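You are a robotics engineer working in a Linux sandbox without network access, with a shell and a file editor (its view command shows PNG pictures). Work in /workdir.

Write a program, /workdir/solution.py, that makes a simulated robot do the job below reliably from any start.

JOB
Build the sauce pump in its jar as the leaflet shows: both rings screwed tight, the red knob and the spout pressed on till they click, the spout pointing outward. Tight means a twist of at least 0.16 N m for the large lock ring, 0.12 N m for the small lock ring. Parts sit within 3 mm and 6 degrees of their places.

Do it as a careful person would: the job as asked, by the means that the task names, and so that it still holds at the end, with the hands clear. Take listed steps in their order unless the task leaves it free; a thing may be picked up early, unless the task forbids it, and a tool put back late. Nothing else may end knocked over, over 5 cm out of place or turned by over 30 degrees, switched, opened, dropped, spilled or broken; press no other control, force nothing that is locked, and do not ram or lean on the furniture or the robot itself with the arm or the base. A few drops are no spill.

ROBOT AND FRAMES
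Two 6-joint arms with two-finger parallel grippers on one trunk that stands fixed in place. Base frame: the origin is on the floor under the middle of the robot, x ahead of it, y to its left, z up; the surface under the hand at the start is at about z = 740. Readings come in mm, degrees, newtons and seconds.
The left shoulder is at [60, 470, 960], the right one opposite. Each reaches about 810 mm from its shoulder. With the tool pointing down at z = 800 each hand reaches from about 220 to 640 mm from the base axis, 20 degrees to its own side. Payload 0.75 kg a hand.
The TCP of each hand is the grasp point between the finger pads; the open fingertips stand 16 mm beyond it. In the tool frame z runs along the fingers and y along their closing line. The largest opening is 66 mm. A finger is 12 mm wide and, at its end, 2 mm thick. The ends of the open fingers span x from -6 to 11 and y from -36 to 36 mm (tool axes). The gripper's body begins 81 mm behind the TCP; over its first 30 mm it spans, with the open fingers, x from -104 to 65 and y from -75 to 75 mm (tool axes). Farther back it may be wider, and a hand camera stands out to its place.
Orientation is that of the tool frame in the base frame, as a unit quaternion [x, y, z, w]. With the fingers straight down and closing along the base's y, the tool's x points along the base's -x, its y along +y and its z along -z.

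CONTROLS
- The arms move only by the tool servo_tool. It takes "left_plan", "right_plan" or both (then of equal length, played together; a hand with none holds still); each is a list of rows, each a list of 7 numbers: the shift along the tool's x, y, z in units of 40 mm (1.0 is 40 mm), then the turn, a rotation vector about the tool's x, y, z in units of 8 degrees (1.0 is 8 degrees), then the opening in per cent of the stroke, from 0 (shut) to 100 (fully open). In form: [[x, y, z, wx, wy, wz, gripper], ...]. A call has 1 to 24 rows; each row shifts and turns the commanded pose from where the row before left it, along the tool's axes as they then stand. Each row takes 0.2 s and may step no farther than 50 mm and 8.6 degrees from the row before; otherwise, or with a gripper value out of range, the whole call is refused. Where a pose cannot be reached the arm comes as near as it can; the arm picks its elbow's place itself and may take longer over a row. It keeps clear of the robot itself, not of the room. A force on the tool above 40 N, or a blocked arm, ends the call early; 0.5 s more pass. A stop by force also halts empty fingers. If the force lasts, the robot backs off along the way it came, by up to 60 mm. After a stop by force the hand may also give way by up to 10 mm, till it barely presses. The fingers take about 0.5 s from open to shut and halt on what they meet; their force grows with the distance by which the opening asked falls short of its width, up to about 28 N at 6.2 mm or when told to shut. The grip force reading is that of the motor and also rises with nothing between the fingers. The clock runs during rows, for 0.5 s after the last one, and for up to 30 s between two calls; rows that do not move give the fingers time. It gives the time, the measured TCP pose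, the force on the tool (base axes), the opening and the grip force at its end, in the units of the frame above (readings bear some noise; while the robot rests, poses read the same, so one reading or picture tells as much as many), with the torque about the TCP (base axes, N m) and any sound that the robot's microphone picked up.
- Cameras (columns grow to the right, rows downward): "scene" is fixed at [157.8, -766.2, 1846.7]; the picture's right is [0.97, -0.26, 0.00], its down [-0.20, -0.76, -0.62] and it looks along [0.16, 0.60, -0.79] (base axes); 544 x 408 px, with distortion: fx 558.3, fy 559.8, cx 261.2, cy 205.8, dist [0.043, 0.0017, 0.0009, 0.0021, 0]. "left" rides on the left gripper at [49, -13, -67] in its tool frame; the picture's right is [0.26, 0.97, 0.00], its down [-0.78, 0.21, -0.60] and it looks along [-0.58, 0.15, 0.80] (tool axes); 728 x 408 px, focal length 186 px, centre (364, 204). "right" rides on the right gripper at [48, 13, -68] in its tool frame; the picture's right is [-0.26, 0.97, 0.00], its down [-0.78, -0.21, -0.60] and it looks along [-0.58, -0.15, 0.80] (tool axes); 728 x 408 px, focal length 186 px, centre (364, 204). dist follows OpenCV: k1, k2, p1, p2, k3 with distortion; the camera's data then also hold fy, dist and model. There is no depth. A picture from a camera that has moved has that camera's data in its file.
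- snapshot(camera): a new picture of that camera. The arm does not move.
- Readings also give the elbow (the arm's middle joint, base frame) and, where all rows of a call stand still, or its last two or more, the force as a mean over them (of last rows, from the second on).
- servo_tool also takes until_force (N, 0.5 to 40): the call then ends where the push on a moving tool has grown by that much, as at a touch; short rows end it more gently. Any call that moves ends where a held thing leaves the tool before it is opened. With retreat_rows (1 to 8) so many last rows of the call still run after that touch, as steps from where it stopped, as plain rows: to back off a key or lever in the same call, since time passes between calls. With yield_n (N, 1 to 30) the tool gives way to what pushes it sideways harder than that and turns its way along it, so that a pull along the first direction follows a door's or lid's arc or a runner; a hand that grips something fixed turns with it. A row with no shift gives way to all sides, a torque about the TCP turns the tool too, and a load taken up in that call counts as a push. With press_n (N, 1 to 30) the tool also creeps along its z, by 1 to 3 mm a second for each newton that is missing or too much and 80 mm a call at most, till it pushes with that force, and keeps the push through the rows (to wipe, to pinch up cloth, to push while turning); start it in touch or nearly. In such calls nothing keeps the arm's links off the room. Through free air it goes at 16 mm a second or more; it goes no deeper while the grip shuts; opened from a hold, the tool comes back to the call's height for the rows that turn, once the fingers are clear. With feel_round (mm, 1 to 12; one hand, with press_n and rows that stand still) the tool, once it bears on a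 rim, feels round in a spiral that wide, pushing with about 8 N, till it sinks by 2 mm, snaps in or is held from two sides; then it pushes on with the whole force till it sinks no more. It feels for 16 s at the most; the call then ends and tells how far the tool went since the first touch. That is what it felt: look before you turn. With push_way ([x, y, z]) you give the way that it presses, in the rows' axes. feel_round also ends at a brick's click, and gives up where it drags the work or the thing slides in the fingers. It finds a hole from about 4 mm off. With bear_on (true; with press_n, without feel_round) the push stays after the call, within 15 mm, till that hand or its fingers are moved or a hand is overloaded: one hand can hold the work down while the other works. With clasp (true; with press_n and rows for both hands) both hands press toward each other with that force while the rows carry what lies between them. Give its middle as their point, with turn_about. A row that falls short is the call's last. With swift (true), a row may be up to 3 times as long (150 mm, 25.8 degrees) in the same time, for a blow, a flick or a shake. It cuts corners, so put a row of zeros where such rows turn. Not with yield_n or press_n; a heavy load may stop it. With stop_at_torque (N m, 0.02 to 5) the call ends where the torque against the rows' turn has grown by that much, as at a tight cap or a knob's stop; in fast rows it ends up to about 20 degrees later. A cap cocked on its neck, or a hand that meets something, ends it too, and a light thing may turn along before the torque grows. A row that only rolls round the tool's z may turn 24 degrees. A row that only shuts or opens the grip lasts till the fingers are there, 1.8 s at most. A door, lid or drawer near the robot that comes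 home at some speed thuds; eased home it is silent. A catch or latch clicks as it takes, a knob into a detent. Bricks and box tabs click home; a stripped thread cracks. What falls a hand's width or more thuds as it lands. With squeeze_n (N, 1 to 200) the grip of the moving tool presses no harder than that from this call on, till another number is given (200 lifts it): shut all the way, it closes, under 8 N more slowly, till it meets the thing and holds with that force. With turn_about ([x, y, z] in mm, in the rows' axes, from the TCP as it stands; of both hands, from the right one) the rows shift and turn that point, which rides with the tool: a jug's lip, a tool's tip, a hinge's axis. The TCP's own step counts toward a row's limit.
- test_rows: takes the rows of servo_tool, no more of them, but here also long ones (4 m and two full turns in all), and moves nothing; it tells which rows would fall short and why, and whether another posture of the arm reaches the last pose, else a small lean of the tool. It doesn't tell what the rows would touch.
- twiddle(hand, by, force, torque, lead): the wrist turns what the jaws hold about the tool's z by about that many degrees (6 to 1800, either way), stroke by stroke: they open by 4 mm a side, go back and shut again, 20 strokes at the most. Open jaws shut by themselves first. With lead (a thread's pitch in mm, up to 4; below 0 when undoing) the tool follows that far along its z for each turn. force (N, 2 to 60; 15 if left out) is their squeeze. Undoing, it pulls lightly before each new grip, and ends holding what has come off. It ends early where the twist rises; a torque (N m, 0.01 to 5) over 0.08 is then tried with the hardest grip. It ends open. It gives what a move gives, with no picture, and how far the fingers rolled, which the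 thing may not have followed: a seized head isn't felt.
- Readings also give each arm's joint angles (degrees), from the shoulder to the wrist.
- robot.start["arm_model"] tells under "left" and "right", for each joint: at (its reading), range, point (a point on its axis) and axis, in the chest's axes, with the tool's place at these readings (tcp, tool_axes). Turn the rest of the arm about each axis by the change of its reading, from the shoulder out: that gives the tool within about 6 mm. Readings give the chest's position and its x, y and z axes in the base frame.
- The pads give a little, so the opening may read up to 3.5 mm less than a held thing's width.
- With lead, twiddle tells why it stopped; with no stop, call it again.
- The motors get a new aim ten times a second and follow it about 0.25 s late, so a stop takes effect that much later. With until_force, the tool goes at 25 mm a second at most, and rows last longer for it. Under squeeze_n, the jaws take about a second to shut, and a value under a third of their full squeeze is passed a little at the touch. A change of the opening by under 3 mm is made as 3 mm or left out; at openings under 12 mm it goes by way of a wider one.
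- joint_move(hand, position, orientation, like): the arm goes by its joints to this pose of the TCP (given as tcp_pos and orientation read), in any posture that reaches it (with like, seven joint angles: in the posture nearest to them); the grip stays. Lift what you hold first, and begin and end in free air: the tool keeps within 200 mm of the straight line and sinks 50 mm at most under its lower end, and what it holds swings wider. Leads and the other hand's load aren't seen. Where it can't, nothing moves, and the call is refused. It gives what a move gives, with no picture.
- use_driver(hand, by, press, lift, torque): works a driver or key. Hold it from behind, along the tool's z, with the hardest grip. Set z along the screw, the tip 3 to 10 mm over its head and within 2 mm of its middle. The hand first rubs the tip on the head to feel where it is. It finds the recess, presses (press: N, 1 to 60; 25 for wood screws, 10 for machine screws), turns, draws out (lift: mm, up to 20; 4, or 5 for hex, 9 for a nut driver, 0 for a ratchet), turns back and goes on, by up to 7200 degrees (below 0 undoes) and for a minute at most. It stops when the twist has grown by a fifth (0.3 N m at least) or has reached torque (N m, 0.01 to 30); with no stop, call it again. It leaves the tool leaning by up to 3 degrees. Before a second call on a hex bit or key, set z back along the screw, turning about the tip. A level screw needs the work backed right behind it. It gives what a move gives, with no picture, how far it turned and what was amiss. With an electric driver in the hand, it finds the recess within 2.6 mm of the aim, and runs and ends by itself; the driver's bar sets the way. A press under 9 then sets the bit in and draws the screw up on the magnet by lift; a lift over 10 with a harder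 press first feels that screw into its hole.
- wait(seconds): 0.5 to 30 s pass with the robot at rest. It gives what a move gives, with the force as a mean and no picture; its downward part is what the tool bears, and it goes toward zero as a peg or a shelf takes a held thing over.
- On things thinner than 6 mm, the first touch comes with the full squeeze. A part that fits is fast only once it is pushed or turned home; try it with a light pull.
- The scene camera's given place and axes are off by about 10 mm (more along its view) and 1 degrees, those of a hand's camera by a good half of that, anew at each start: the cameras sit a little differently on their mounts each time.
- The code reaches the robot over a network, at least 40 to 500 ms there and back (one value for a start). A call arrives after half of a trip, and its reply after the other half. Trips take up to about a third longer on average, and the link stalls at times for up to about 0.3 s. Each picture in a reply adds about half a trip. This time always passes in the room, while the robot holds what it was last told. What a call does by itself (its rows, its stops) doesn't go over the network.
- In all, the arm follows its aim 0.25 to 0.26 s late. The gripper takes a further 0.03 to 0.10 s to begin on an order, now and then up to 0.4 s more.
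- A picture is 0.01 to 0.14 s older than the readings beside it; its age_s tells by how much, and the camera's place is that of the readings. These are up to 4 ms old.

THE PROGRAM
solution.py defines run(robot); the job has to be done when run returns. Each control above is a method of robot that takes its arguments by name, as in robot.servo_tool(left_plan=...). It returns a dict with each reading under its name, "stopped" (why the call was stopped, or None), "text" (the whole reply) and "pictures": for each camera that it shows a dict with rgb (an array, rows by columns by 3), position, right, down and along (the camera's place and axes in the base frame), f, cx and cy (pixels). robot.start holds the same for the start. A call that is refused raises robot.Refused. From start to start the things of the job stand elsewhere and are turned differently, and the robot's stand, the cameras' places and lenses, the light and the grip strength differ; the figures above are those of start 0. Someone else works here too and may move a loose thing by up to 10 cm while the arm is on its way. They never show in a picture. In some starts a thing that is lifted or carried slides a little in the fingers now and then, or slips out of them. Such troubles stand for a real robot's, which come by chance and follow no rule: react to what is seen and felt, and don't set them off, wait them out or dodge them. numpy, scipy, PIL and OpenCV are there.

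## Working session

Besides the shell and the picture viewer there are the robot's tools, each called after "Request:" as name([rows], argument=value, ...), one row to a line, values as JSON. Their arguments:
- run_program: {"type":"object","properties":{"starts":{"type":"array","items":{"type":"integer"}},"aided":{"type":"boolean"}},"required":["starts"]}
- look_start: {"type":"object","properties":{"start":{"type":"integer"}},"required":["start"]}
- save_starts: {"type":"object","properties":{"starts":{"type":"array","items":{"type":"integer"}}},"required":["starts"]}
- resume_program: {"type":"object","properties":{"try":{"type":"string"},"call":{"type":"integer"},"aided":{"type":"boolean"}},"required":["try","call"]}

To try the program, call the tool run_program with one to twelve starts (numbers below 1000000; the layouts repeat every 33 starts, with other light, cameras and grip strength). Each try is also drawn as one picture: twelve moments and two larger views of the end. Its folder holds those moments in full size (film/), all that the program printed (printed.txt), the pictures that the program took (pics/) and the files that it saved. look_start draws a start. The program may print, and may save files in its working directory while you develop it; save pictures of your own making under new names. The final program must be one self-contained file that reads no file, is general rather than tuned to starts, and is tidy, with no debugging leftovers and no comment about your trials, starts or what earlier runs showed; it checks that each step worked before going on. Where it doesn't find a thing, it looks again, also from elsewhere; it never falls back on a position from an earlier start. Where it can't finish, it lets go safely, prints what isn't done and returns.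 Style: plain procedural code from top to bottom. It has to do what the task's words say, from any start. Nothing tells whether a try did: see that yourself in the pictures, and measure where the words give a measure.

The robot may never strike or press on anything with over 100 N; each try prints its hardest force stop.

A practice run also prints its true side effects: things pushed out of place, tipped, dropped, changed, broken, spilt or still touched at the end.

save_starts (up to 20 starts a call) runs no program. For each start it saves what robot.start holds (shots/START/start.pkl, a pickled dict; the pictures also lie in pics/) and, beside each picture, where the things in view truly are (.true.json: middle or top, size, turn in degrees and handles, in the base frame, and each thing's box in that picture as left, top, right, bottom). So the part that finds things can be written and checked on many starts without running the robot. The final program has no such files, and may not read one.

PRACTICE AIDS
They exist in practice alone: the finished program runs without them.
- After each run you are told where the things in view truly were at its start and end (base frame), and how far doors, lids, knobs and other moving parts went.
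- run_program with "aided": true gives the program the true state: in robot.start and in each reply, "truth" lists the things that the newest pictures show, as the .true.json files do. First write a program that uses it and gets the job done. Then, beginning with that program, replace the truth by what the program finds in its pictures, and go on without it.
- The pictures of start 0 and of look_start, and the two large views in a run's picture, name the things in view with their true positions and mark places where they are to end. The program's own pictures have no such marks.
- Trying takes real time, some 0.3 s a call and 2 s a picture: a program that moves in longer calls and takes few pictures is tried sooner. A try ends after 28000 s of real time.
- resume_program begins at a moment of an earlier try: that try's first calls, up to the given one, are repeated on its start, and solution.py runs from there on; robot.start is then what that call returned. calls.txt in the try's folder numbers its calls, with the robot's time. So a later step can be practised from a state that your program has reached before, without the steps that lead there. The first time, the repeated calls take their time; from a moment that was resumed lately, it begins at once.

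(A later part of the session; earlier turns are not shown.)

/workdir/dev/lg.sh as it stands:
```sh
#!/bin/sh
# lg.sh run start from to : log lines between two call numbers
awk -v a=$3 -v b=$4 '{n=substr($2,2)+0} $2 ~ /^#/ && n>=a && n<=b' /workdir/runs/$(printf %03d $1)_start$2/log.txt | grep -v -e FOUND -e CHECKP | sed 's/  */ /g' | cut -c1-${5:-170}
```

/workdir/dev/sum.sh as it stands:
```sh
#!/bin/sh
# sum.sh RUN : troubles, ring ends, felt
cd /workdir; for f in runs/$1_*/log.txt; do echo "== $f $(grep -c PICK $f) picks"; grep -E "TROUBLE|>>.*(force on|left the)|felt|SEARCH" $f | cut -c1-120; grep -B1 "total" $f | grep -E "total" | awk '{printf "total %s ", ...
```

```bash
cd /workdir; ls; ls runs | tail -8; cat dev/final.sh dev/build.sh dev/e18.py; wc -l src/*.py; df -h . | tail -1
```

```text
__pycache__
dev
pics
runs
shots
solution.py
src
start0
tmp
054_start246
054_start249
055_start244
055_start247
055_start251
055_start253
055_start257
055_start258
#!/bin/sh
cd /workdir; cat src/[a-y]_*.py | grep -v '#dev' | python3 -c "
import sys,re
s=re.sub(r'\n{4,}','\n\n\n',sys.stdin.read()); s=re.sub(r'\n+# -{20}',lambda m:'\n\n\n# '+'-'*20,s); sys.stdout.write(s.rstrip('\n')+'\n')" > ${1:-solution.py}; python3 -m py_compile ${1:-solution.py}
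#!/bin/sh
cd /workdir; cat src/[a-y]_*.py dev/wrap.py dev/aid.py "$1" > solution.py; python3 -m py_compile solution.py
   183 src/a_kin.py
   107 src/a_shapes.py
   160 src/b_cam.py
    84 src/c_calib.py
   209 src/d_move.py
   241 src/e_plan.py
   289 src/f_find.py
   293 src/g_hand.py
   132 src/h_jar.py
   574 src/i_build.py
  2272 total
/dev/vda        252G   25G   57G  31% /
```

```bash
cd /workdir; grep -n "def candidates" -A45 src/f_find.py
```

```text
168:def candidates(scan, name, poses):
169-    """The best distinct places for a part in one of the poses by its colours, as (score, pose)."""
170-    best, which = 0, 0
171-    for k, rest in enumerate(poses):
172-        score = likeness(scan, name, rest)
173-        best, which = np.maximum(best, score), np.where(score > best, k, which)
174-    if name in GRIPS and name != "lid":
175-        best = best * ramp(ndimage.grey_closing(ndimage.uniform_filter(layer(scan, 3) @ MAT, 10), int(130 / CELL)), 0.3, 0.6)
176-    best = best * openness(scan) if "open mat" in state else best / (1 + (225 / scan["grid"][..., 0]) ** 12)
177-    if poses[0][2, 3] > 100:
178-        best = best * (np.linalg.norm(scan["grid"] - places["jar"][:3, 3], axis=2) < 90)
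179-    found, best = [], best / (1 + (scan["grid"][..., 1] / 620) ** 8)
180-    for _ in range(12):
181-        cell = np.unravel_index(best.argmax(), best.shape)
182-        found.append((best[cell], shifted(poses[which[cell]], scan["grid"][cell])))
183-        best = best * (np.linalg.norm(scan["grid"] - scan["grid"][cell], axis=2) > 20)
184-    return [(score, pose) for score, pose in found if not overlaps(name, pose)][:6]
185-
186-
187-def match(name, view):
188-    """How well the view shows the part's colours at its place; what is out of sight tells nothing either way."""
189-    score, signs = 1, signs_of(name, places[name])
190-    for points, colour in signs:
191-        shown, weight = colours_at(view, apply(places[name], points)[None])
192-        score *= np.where(weight > 0, shown @ colour, 0.65).mean()
193-    return score ** (2 / len(signs))
194-
195-
196-def best_views(views, point, count):
197-    return sorted(views, key=lambda view: -colours_at(view, point[None, None])[1].item())[:count]
198-
199-
200-def middle_of(name, pose=None):
201-    return apply(places[name] if pose is None else pose, SHAPES[name]["middle"])
202-
203-
204-def resting_spread(name, shift, sink):
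205-    """How far a thing that lies about may be from where it is thought to be."""
206-    if name == "spout" or name in state["fallen"] and "ball" not in name:
207-        return [shift, shift, sink, sink / 40, sink / 40, shift / 60]
208-    return [shift, shift, 2.0 if "ball" in name else 1.0, 0, 0, 0 if name in ROUND else shift / 100]
209-
210-
211-def bed_down(name):
212-    """Takes a thing that lies about as it would on the bare bench to lie exactly so."""
213-    for rest in bench_rests(name):
```

```bash
cd /workdir; dev/build.sh dev/e18.py; python3 -c "
for s in (259,254,240,256,260,261): print(s, s%33)"
```

```text
259 28
254 23
240 9
256 25
260 29
261 30
```

Request:
run_program(starts=[259,254,240,256,260,261], aided=true)

```text
start 259: the program ran to its end; ended at 1144 s after 633 calls; force stops 0; side effects: none; picture: runs/056_start259/film.png
truly, at the start (base frame, mm): pump jar middle [490.0, -85.0, 796.0], turned -81.0 degrees; pump body middle [667.0, 216.0, 806.0], turned -168.0 degrees; large valve ball middle [623.0, -137.0, 749.0], turned 151.0 degrees; small valve ball middle [333.0, -254.0, 747.0], turned -119.0 degrees; pump spring middle [297.0, -21.0, 762.0], turned 179.0 degrees; piston rod middle [458.0, 273.0, 798.0], turned 67.0 degrees; pump lid middle [344.0, 152.0, 751.0], turned 1.0 degrees; guide bush middle [545.0, 149.0, 751.0], turned 122.0 degrees; portion collar middle [381.0, -144.0, 745.0], turned -51.0 degrees; portion collar middle [448.0, -213.0, 745.0], turned 113.0 degrees; large lock ring middle [407.0, -279.0, 754.0], turned 176.0 degrees; small lock ring middle [398.0, -384.0, 747.0], turned 73.0 degrees; plunger knob middle [522.0, 64.0, 751.0], turned -44.0 degrees; pump spout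 middle [677.0, -352.0, 751.0], turned 52.0 degrees; drying block middle [555.0, -270.0, 750.0], turned -90.0 degrees; wooden grip middle [480.0, 360.0, 780.0], turned 90.0 degrees
truly, at the end (base frame, mm): pump jar middle [312.0, 3.0, 796.0], turned -82.0 degrees; pump body middle [312.0, 3.0, 822.0], turned -83.0 degrees; piston rod middle [308.0, 32.0, 896.0], turned 52.0 degrees; pump lid middle [312.0, 3.0, 857.0], turned -82.0 degrees; portion collar middle [308.0, 32.0, 909.0], turned 90.0 degrees; portion collar middle [308.0, 32.0, 920.0], turned 164.0 degrees; large lock ring middle [308.0, 32.0, 882.0], turned -65.0 degrees; small lock ring middle [316.0, -33.0, 876.0], turned 114.0 degrees; plunger knob middle [308.0, 32.0, 953.0], turned -53.0 degrees; pump spout middle [319.0, -64.0, 905.0], turned -84.0 degrees; wooden grip middle [480.0, 360.0, 780.0], turned 90.0 degrees; three-armed stem middle [562.0, 460.0, 812.0], turned -90.0 degrees; drying block middle [555.0, -270.0, 750.0], turned -90.0 degrees
The pump is built.

start 254: the program ran to its end; ended at 929 s after 622 calls; force stops 0; side effects: none; picture: runs/056_start254/film.png
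truly, at the start (base frame, mm): pump jar middle [559.0, 74.0, 796.0], turned 2.0 degrees; pump body middle [524.0, 318.0, 806.0], turned 88.0 degrees; large valve ball middle [565.0, -44.0, 749.0], turned -81.0 degrees; small valve ball middle [325.0, 32.0, 747.0], turned -20.0 degrees; pump spring middle [384.0, 360.0, 762.0], turned -77.0 degrees; piston rod middle [485.0, 417.0, 798.0], turned 107.0 degrees; pump lid middle [419.0, 240.0, 751.0], turned -86.0 degrees; guide bush middle [606.0, 243.0, 751.0], turned -162.0 degrees; portion collar middle [314.0, 293.0, 745.0], turned -149.0 degrees; portion collar middle [412.0, -19.0, 745.0], turned 70.0 degrees; large lock ring middle [589.0, -145.0, 754.0], turned 102.0 degrees; small lock ring middle [348.0, -99.0, 747.0], turned 80.0 degrees; plunger knob middle [360.0, 96.0, 751.0], turned -53.0 degrees; pump spout middle [496.0, -225.0, 751.0], turned 43.0 degrees; drying block middle [491.0, -123.0, 750.0], turned -89.0 degrees; wooden grip middle [480.0, 510.0, 780.0], turned 90.0 degrees
truly, at the end (base frame, mm): pump jar middle [340.0, 69.0, 796.0], turned 2.0 degrees; pump body middle [341.0, 68.0, 822.0], turned 1.0 degrees; piston rod middle [311.0, 68.0, 896.0], turned 79.0 degrees; pump lid middle [341.0, 68.0, 857.0], turned 2.0 degrees; guide bush middle [311.0, 67.0, 892.0], turned 21.0 degrees; portion collar middle [311.0, 67.0, 909.0], turned -162.0 degrees; portion collar middle [311.0, 67.0, 920.0], turned 40.0 degrees; large lock ring middle [311.0, 68.0, 882.0], turned 154.0 degrees; small lock ring middle [377.0, 69.0, 876.0], turned 72.0 degrees; plunger knob middle [311.0, 68.0, 953.0], turned -49.0 degrees; pump spout middle [408.0, 70.0, 905.0], turned 1.0 degrees; end knob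 middle [390.0, 530.0, 750.0], turned 90.0 degrees; wooden grip middle [480.0, 510.0, 780.0], turned 90.0 degrees; heat guard middle [410.0, 620.0, 747.0], turned 90.0 degrees; three-armed stem middle [562.0, 610.0, 812.0], turned -90.0 degrees; drying block middle [490.0, -123.0, 750.0], turned -91.0 degrees
The pump is built.

start 240: the program ran to its end; ended at 1060 s after 699 calls; force stops 0; side effects: none; picture: runs/056_start240/film.png
truly, at the start (base frame, mm): pump jar middle [595.0, 57.0, 796.0], turned 93.0 degrees; pump body middle [617.0, 433.0, 806.0], turned -36.0 degrees; large valve ball middle [495.0, 100.0, 749.0], turned 29.0 degrees; small valve ball middle [472.0, 48.0, 747.0], turned -122.0 degrees; pump spring middle [311.0, 249.0, 762.0], turned 105.0 degrees; piston rod middle [541.0, 317.0, 798.0], turned 113.0 degrees; pump lid middle [401.0, 185.0, 751.0], turned -92.0 degrees; guide bush middle [307.0, -26.0, 751.0], turned -174.0 degrees; portion collar middle [447.0, -274.0, 745.0], turned 102.0 degrees; portion collar middle [570.0, 216.0, 745.0], turned 33.0 degrees; large lock ring middle [384.0, -100.0, 754.0], turned 25.0 degrees; small lock ring middle [380.0, 44.0, 747.0], turned 14.0 degrees; plunger knob middle [680.0, -251.0, 751.0], turned -148.0 degrees; pump spout middle [628.0, -151.0, 751.0], turned 74.0 degrees; drying block middle [555.0, -170.0, 750.0], turned -90.0 degrees
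truly, at the end (base frame, mm): pump jar middle [319.0, 26.0, 796.0], turned 93.0 degrees; pump body middle [319.0, 25.0, 822.0], turned -88.0 degrees; piston rod middle [318.0, 55.0, 896.0], turned 85.0 degrees; pump lid middle [319.0, 25.0, 857.0], turned -87.0 degrees; guide bush middle [318.0, 55.0, 892.0], turned 84.0 degrees; portion collar middle [318.0, 55.0, 909.0], turned -166.0 degrees; portion collar middle [318.0, 55.0, 920.0], turned -10.0 degrees; large lock ring middle [318.0, 55.0, 882.0], turned -27.0 degrees; small lock ring middle [320.0, -11.0, 876.0], turned 81.0 degrees; plunger knob middle [318.0, 55.0, 953.0], turned -101.0 degrees; pump spout middle [322.0, -42.0, 905.0], turned -87.0 degrees; wooden grip middle [480.0, 460.0, 780.0], turned 90.0 degrees; three-armed stem middle [562.0, 560.0, 812.0], turned -90.0 degrees; drying block middle [555.0, -170.0, 750.0], turned -90.0 degrees
The pump is built.

start 256: the program ran to its end; ended at 1113 s after 645 calls; force stops 0; side effects: none; picture: runs/056_start256/film.png
truly, at the start (base frame, mm): pump jar middle [515.0, -40.0, 796.0], turned -92.0 degrees; pump body middle [336.0, 255.0, 806.0], turned -106.0 degrees; large valve ball middle [290.0, -37.0, 749.0], turned -46.0 degrees; small valve ball middle [347.0, -54.0, 747.0], turned -74.0 degrees; pump spring middle [614.0, -48.0, 762.0], turned 167.0 degrees; piston rod middle [538.0, 308.0, 798.0], turned 109.0 degrees; pump lid middle [485.0, 170.0, 751.0], turned -69.0 degrees; guide bush middle [323.0, 148.0, 751.0], turned -163.0 degrees; portion collar middle [627.0, -93.0, 745.0], turned 6.0 degrees; portion collar middle [340.0, 64.0, 745.0], turned 63.0 degrees; large lock ring middle [733.0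, -222.0, 754.0], turned 107.0 degrees; small lock ring middle [326.0, -294.0, 747.0], turned -158.0 degrees; plunger knob middle [340.0, -171.0, 751.0], turned 87.0 degrees; pump spout middle [457.0, -212.0, 751.0], turned -140.0 degrees; wooden grip middle [480.0, 410.0, 780.0], turned 90.0 degrees; drying block middle [555.0, -220.0, 750.0], turned -90.0 degrees
truly, at the end (base frame, mm): pump jar middle [317.0, 5.0, 796.0], turned -91.0 degrees; pump body middle [318.0, 4.0, 822.0], turned -92.0 degrees; piston rod middle [319.0, 35.0, 896.0], turned 74.0 degrees; pump lid middle [318.0, 4.0, 857.0], turned -92.0 degrees; guide bush middle [319.0, 34.0, 892.0], turned -33.0 degrees; portion collar middle [319.0, 34.0, 909.0], turned 2.0 degrees; portion collar middle [319.0, 34.0, 920.0], turned -136.0 degrees; large lock ring middle [319.0, 34.0, 882.0], turned -160.0 degrees; small lock ring middle [316.0, -32.0, 876.0], turned 176.0 degrees; plunger knob middle [319.0, 35.0, 953.0], turned 55.0 degrees; pump spout middle [314.0, -63.0, 905.0], turned -94.0 degrees; end knob middle [390.0, 430.0, 750.0], turned 90.0 degrees; wooden grip middle [480.0, 410.0, 780.0], turned 90.0 degrees; heat guard middle [410.0, 520.0, 747.0], turned 90.0 degrees; knurled nut middle [345.0, 650.0, 747.0], turned 90.0 degrees; three-armed stem middle [562.0, 510.0, 812.0], turned -90.0 degrees
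The pump is built.

start 260: the program ran to its end; ended at 1186 s after 654 calls; force stops 0; side effects: none; picture: runs/056_start260/film.png
truly, at the start (base frame, mm): pump jar middle [574.0, -121.0, 796.0], turned -88.0 degrees; pump body middle [557.0, 70.0, 806.0], turned -45.0 degrees; large valve ball middle [374.0, -320.0, 749.0], turned 166.0 degrees; small valve ball middle [322.0, -102.0, 747.0], turned -19.0 degrees; pump spring middle [558.0, 219.0, 762.0], turned -133.0 degrees; piston rod middle [487.0, 236.0, 798.0], turned 91.0 degrees; pump lid middle [341.0, 158.0, 751.0], turned 93.0 degrees; guide bush middle [440.0, -166.0, 751.0], turned 164.0 degrees; portion collar middle [439.0, -90.0, 745.0], turned -77.0 degrees; portion collar middle [345.0, -183.0, 745.0], turned -148.0 degrees; large lock ring middle [459.0, -284.0, 754.0], turned -15.0 degrees; small lock ring middle [383.0, -268.0, 747.0], turned -124.0 degrees; plunger knob middle [412.0, 31.0, 751.0], turned -5.0 degrees; pump spout middle [386.0, -439.0, 751.0], turned 27.0 degrees; wooden grip middle [480.0, 310.0, 780.0], turned 90.0 degrees; end knob middle [390.0, 330.0, 750.0], turned 90.0 degrees
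truly, at the end (base frame, mm): pump jar middle [323.0, 26.0, 796.0], turned -87.0 degrees; pump body middle [324.0, 25.0, 822.0], turned -87.0 degrees; piston rod middle [322.0, 56.0, 896.0], turned 65.0 degrees; pump lid middle [323.0, 25.0, 857.0], turned -87.0 degrees; guide bush middle [322.0, 55.0, 892.0], turned -103.0 degrees; portion collar middle [322.0, 55.0, 920.0], turned 47.0 degrees; portion collar middle [322.0, 55.0, 909.0], turned -174.0 degrees; large lock ring middle [322.0, 55.0, 882.0], turned -20.0 degrees; small lock ring middle [326.0, -11.0, 876.0], turned -87.0 degrees; plunger knob middle [322.0, 56.0, 953.0], turned -16.0 degrees; pump spout middle [328.0, -42.0, 905.0], turned -86.0 degrees; end knob middle [390.0, 330.0, 750.0], turned 90.0 degrees; heat guard middle [410.0, 420.0, 747.0], turned 90.0 degrees; knurled nut middle [345.0, 550.0, 747.0], turned 90.0 degrees; wooden grip middle [480.0, 310.0, 780.0], turned 90.0 degrees; three-armed stem middle [562.0, 410.0, 812.0], turned -90.0 degrees
The pump is built.

start 261: the program ran to its end; ended at 1154 s after 639 calls; force stops 0; side effects: none; picture: runs/056_start261/film.png
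truly, at the start (base frame, mm): pump jar middle [521.0, -40.0, 796.0], turned 8.0 degrees; pump body middle [384.0, -69.0, 806.0], turned -84.0 degrees; large valve ball middle [495.0, 55.0, 749.0], turned -108.0 degrees; small valve ball middle [283.0, -204.0, 747.0], turned -61.0 degrees; pump spring middle [381.0, 233.0, 762.0], turned -8.0 degrees; piston rod middle [468.0, 273.0, 798.0], turned 78.0 degrees; pump lid middle [386.0, 118.0, 751.0], turned -89.0 degrees; guide bush middle [283.0, 112.0, 751.0], turned -109.0 degrees; portion collar middle [309.0, 315.0, 745.0], turned -117.0 degrees; portion collar middle [279.0, 197.0, 745.0], turned -64.0 degrees; large lock ring middle [299.0, -137.0, 754.0], turned 71.0 degrees; small lock ring middle [516.0, -153.0, 747.0], turned -113.0 degrees; plunger knob middle [313.0, -278.0, 751.0], turned 51.0 degrees; pump spout middle [456.0, -294.0, 751.0], turned 96.0 degrees; drying block middle [524.0, -282.0, 750.0], turned -61.0 degrees; wooden grip middle [430.0, 360.0, 780.0], turned 90.0 degrees
truly, at the end (base frame, mm): pump jar middle [298.0, -22.0, 796.0], turned 7.0 degrees; pump body middle [298.0, -22.0, 822.0], turned 5.0 degrees; piston rod middle [267.0, -25.0, 896.0], turned 38.0 degrees; pump lid middle [297.0, -22.0, 857.0], turned 6.0 degrees; guide bush middle [267.0, -25.0, 892.0], turned -110.0 degrees; portion collar middle [267.0, -25.0, 909.0], turned -129.0 degrees; portion collar middle [268.0, -25.0, 920.0], turned -134.0 degrees; large lock ring middle [268.0, -25.0, 882.0], turned 10.0 degrees; small lock ring middle [333.0, -19.0, 876.0], turned -61.0 degrees; plunger knob middle [267.0, -25.0, 953.0], turned 69.0 degrees; pump spout middle [364.0, -16.0, 905.0], turned 5.0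 degrees; end knob middle [340.0, 380.0, 750.0], turned 90.0 degrees; wooden grip middle [430.0, 360.0, 780.0], turned 90.0 degrees; three-armed stem middle [512.0, 460.0, 812.0], turned -90.0 degrees; drying block middle [524.0, -282.0, 750.0], turned -61.0 degrees
stopped in row 4 (left hand): the held thing left the tool; the commanded pose is now the measured one
The pump is built.
```

```bash
cd /workdir; dev/sum.sh 056 2>&1 | cut -c1-220 | head -70; cd dev; python3 fin.py 56 2>&1 | cut -c1-250 | tail -20
```

```text
== runs/056_start240/log.txt 19 picks
total 1077 total 1101 twist 0.33 twist 0.23 
== runs/056_start254/log.txt 16 picks
 316.4 #191 SEARCH spring [385.17 362.24 763.42]
total 1074 total 1077 twist 0.32 twist 0.24 
== runs/056_start256/log.txt 16 picks
total 1084 total 1139 twist 0.32 twist 0.24 
== runs/056_start259/log.txt 16 picks
 562.1 #301    felt 134.1 [ 1.  -1.   2.9]
 588.8 #309    felt 132.0 [-1.4  3.4  5.2]
 621.4 #329    felt 126.1 [ 0.2 -1.6  6. ]
 773.0 #410 SEARCH small ring [ 400.3  -378.16  748.64]
total 1080 total 1088 twist 0.33 twist 0.41 
== runs/056_start260/log.txt 18 picks
total 1075 total 1092 twist 0.31 twist 0.24 
== runs/056_start261/log.txt 17 picks
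 132.9 #51 SEARCH lid [389.16 114.32 750.32]
 220.8 #101 SEARCH jar [524.44 -42.57 794.94]
 503.8 #268    >> servo_tool stopped in row 4 (left hand): the held thing left the tool; the commanded pose is now the m
 506.9 #268 TROUBLE stopped in row 4 (left hand): the held thing left the tool; the commanded pose is now the measured o
 530.3 #281 SEARCH lid [433.12 134.62 859.82]
 715.4 #383    felt 119.5 [-0.4 -3.7  5.7]
total 1075 total 1074 twist 0.31 twist 0.28 
240 body-jar [ 0. -1.] -1.0 spout yaw 1.0 ['large ball [ 0.9 -1.   2. ] t99', 'small ball [-1.3 -0.2 71. ] t7']
254 body-jar [ 1. -1.] -1.0 spout yaw 0.0 ['large ball [1.  0.5 2. ] t126', 'small ball [-1.3  1.4 71. ] t15']
256 body-jar [ 1. -1.] -1.0 spout yaw -2.0 ['large ball [-1.  -0.1  2. ] t65', 'small ball [-2.2 -1.8 71. ] t10']
259 body-jar [0. 0.] -1.0 spout yaw -1.0 ['large ball [-0.3 -0.3  2. ] t119', 'small ball [-0.1 -0.4 71. ] t5']
260 body-jar [ 1. -1.] 0.0 spout yaw 1.0 ['large ball [-1.   0.6  2. ] t11', 'small ball [-0.2  1.1 71. ] t18']
261 body-jar [0. 0.] -2.0 spout yaw 0.0 ['large ball [-1.2 -1.3  2. ] t11', 'small ball [-0.1  0.8 71. ] t17']
```

```bash
cd /workdir; dev/lg.sh 56 259 280 345 170 | grep -v "^ *[0-9.]* #[0-9]*  *>>" | head -60; grep -n "PICK\|pick" runs/056_start240/log.txt | cut -c1-140 | head -24
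```

```text
 521.5 #281 pump [310.33 6.52 756.39] yaw -80.7 tilt 0.0 moved [-2.85 1.8 -0.81] share 0.35 n 177
 521.5 #281 pump [310.31 6.65 756.46] yaw -80.6 tilt 0.0 moved [-0.13 0.01 0.07] share 0.36 n 185
 521.5 #281 refit lid [309.04 8.91 848.76] yaw -80.5 tilt 0.6 moved [-0.92 -1.5 2.3 ] share 0.30 n 230
 521.5 #281 SEAT lid 2.3 tilt 0.6 share 0.30 yaw 0.1
 521.5 #281 truth lid [311.0, 3.0, 857.0] yaw -81.0 tilt 0
 521.5 #281 truth jar [312.0, 4.0, 796.0] yaw -82.0 tilt 0
 521.5 #281 truth body [312.0, 3.0, 822.0] yaw -82.0 tilt 0
 521.5 #281 PICK bush left cost 9.0 [540.62 155.2 771.05] yaw 150.0 tilt 180.0 [0. 0. 0.]
 530.3 #284 refit bush [540.32 155.4 741.93] yaw -0.0 tilt 0.0 moved [ 1.43 -0.79 0.38] share 0.61 n 151
 530.3 #284 sighted bush share 0.61 colour 1.00
 530.3 #284 truth bush [545.0, 149.0, 751.0] yaw 122.0 tilt 0
 532.3 #286 refit bush [540.21 155.24 741.93] yaw -0.0 tilt 0.0 moved [-0.11 -0.16 0. ] share 0.58 n 163
 532.3 #286 sighted bush share 0.58 colour 1.00
 532.3 #286 truth bush [545.0, 149.0, 751.0] yaw 122.0 tilt 0
 536.9 #289 settled 0 [-0.93 0.75 -1.32]
 538.2 #290 width 16.8 33.2
 539.9 #292 in hand bush [0. 0.01 0.04] [-0.09 -1.71 0. ] share 0.49 n 155
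 544.6 #294 in hand bush [-0.11 -0.09 0.13] [-0.14 -0.61 -0.01] share 0.51 n 155
 544.6 #294 pump [309.5 5.74 758.81] yaw -81.2 tilt 0.0 moved [ 0.76 -0.95 1.6 ] share 0.38 n 213
 544.6 #294 pump [309.69 5.36 758.72] yaw -81.2 tilt 0.0 moved [ 0.41 0.12 -0.08] share 0.32 n 76
 547.1 #296 in hand bush [-0.08 -0.09 0.16] [-0.17 -0.18 -0. ] share 0.45 n 157
 547.1 #296 pump [309.34 6.3 758.55] yaw -81.2 tilt 0.0 moved [-0.99 -0.19 1.34] share 0.34 n 390
 547.1 #296 pump [309.4 5.49 758.46] yaw -81.2 tilt 0.0 moved [ 0.81 -0.06 -0.09] share 0.29 n 128
 551.8 #299 settled 0 [-0.39 -0.06 0.75]
 551.8 #299 GATE bush 197.5 err [ 1.92 -3.36 -1.6 ] tilt 3 lean -3
 553.5 #300 past gate 198.3 [-0.5 0.1 12.7]
 562.1 #301 felt 134.1 [ 1. -1. 2.9]
 562.1 #301 truth bush [307.0, 30.0, 900.0] yaw 96.0 tilt 4
 570.1 #307 settled 3 [-0.02 0.23 -1.05]
 570.1 #307 GATE bush 132.0 err [ 1.84 -2.59 -1.3 ] tilt 4 lean -2
 571.6 #308 past gate 133.4 [ 0. 0.6 14.6]
 588.8 #309 felt 132.0 [-1.4 3.4 5.2]
 588.8 #309 truth bush [309.0, 30.0, 900.0] yaw 94.0 tilt 0
 594.0 #313 in hand bush [-0.03 -0.02 1.12] [-0.04 -0.33 -0.01] share 0.50 n 152
 594.0 #313 pump [311.35 6.22 757.26] yaw -81.4 tilt 0.0 moved [-0.42 2.03 0.06] share 0.38 n 220
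 594.0 #313 pump [311.43 7.16 757.66] yaw -81.3 tilt 0.0 moved [-0.92 0.22 0.4 ] share 0.52 n 76
 596.4 #315 in hand bush [-0.04 0.01 0.24] [-0.12 -0.21 -0. ] share 0.46 n 153
 596.4 #315 pump [311.09 7.1 758.48] yaw -81.5 tilt 0.0 moved [ 0. -0.35 1.27] share 0.36 n 384
 596.4 #315 pump [311.36 7.49 758.64] yaw -81.4 tilt 0.0 moved [-0.34 0.32 0.16] share 0.48 n 122
 602.5 #319 settled 1 [-0.24 -0.25 -0.49]
 602.5 #319 GATE bush 197.5 err [ 1.35 -0.6 -1.36] tilt 2 lean -3
 604.2 #320 past gate 187.9 [ 3.2 -6.3 1.6]
 613.9 #327 settled 3 [ 0.32 -0.29 -0.45]
 613.9 #327 GATE bush 132.0 err [ 1.58 -0.2 -0.9 ] tilt 2 lean -3
 615.4 #328 past gate 133.1 [-0.2 1.3 14.1]
 621.4 #329 felt 126.1 [ 0.2 -1.6 6. ]
 621.4 #329 truth bush [308.0, 32.0, 893.0] yaw 92.0 tilt 1
 622.7 #330 down 127.7 [-2.7 5.2 2.5]
 622.7 #330 truth bush [310.0, 31.0, 894.0] yaw 92.0 tilt 1
 629.4 #336 pump [310.9 6.75 757.83] yaw -81.3 tilt 0.0 moved [ 0.66 -0.56 0.62] share 0.41 n 295
 629.4 #336 pump [311.22 7.1 757.81] yaw -81.1 tilt 0.0 moved [-0.29 0.37 -0.01] share 0.45 n 41
 629.4 #336 refit bush [306.43 37.59 883.1 ] yaw -21.1 tilt 0.3 moved [-0.45 0.74 0.59] share 0.36 n 180
 629.4 #336 SEAT bush 0.6 tilt 0.3 share 0.36 yaw 60.0
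 629.4 #336 truth bush [309.0, 32.0, 892.0] yaw 87.0 tilt 0
 629.4 #336 truth jar [312.0, 3.0, 796.0] yaw -82.0 tilt 0
 629.4 #336 truth body [313.0, 3.0, 822.0] yaw -82.0 tilt 0
 629.4 #336 PICK large ring right cost 6.8 [ 408.26 -273.18 767.4 ] yaw 135.0 tilt 168.0 [0. 0. 0.]
 637.8 #339 refit large ring [ 408.55 -273.15 741.39] yaw 0.0 tilt 0.0 moved [0.06 0.27 0.17] share 0.39 n 160
 637.8 #339 sighted large ring share 0.39 colour 1.00
 637.8 #339 truth large ring [407.0, -279.0, 754.0] yaw 176.0 tilt 0
32:  79.8 #48 PICK lid left cost 5.5 [396.8  198.12 767.44] yaw 88.9 tilt 180.0 [0. 0. 0.]
49: 134.9 #67 PICK bush right cost 6.3 [306.6  -21.43 770.04] yaw -120.0 tilt 180.0 [0. 0. 0.]
66: 161.1 #86 PICK small ring right cost 6.6 [377.47  45.42 761.36] yaw -120.0 tilt 168.0 [0. 0. 0.]
83: 187.1 #105 PICK large ball left cost 7.1 [490.09 102.08 760.44] yaw 165.0 tilt 156.0 [0. 0. 0.]
100: 216.7 #124 PICK small ball right cost 8.8 [466.44  46.34 760.26] yaw -135.0 tilt 147.0 [0. 0. 0.]
143: 297.2 #177 PICK body left cost 5.4 [586.   453.72 869.03] yaw -140.6 tilt 180.0 [0. 0. 0.]
172: 342.2 #203 PICK large ball left cost 6.0 [361.97 374.56 759.69] yaw 135.0 tilt 180.0 [0. 0. 0.]
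197: 373.4 #227 PICK small ball right cost 6.3 [ 345.71 -253.28  758.74] yaw -165.0 tilt 180.0 [0. 0. 0.]
221: 408.2 #253 PICK spring left cost 5.9 [307.45 246.85 785.64] yaw 135.0 tilt 180.0 [0. 0. 0.]
248: 442.6 #279 PICK rod left cost 4.5 [537.69 317.29 839.09] yaw 150.0 tilt 180.0 [0. 0. 0.]
278: 473.9 #303 PICK lid left cost 22.1 [408.09 246.11 767.01] yaw 149.8 tilt 180.0 [0. 0. 0.]
294: 498.3 #321 PICK lid left cost 16.5 [420.68 260.62 767.36] yaw 89.9 tilt 139.0 [0. 0. 0.]
327: 551.3 #360 PICK bush right cost 10.7 [ 319.56 -178.89  767.91] yaw -165.0 tilt 150.0 [0. 0. 0.]
359: 594.8 #394 PICK large ring right cost 7.6 [384.35 -98.63 765.79] yaw -75.0 tilt 156.0 [0. 0. 0.]
422: 715.1 #466 PICK small ring right cost 6.4 [ 406.89 -192.42  759.55] yaw -150.0 tilt 180.0 [0. 0. 0.]
489: 832.7 #539 PICK first collar right cost 7.7 [ 447.67 -269.14  759.17] yaw 150.0 tilt 168.0 [0. 0. 0.]
518: 874.5 #569 PICK second collar left cost 8.4 [564.75 217.9  759.02] yaw 150.0 tilt 168.0 [0. 0. 0.]
547: 911.5 #597 PICK spout right cost 27.1 [ 607.01 -174.55  763.57] yaw -17.3 tilt 165.2 [0. 0. 0.]
610:1013.7 #669 PICK knob right cost 8.3 [ 677.23 -245.83  760.08] yaw -165.0 tilt 156.0 [0. 0. 0.]
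```

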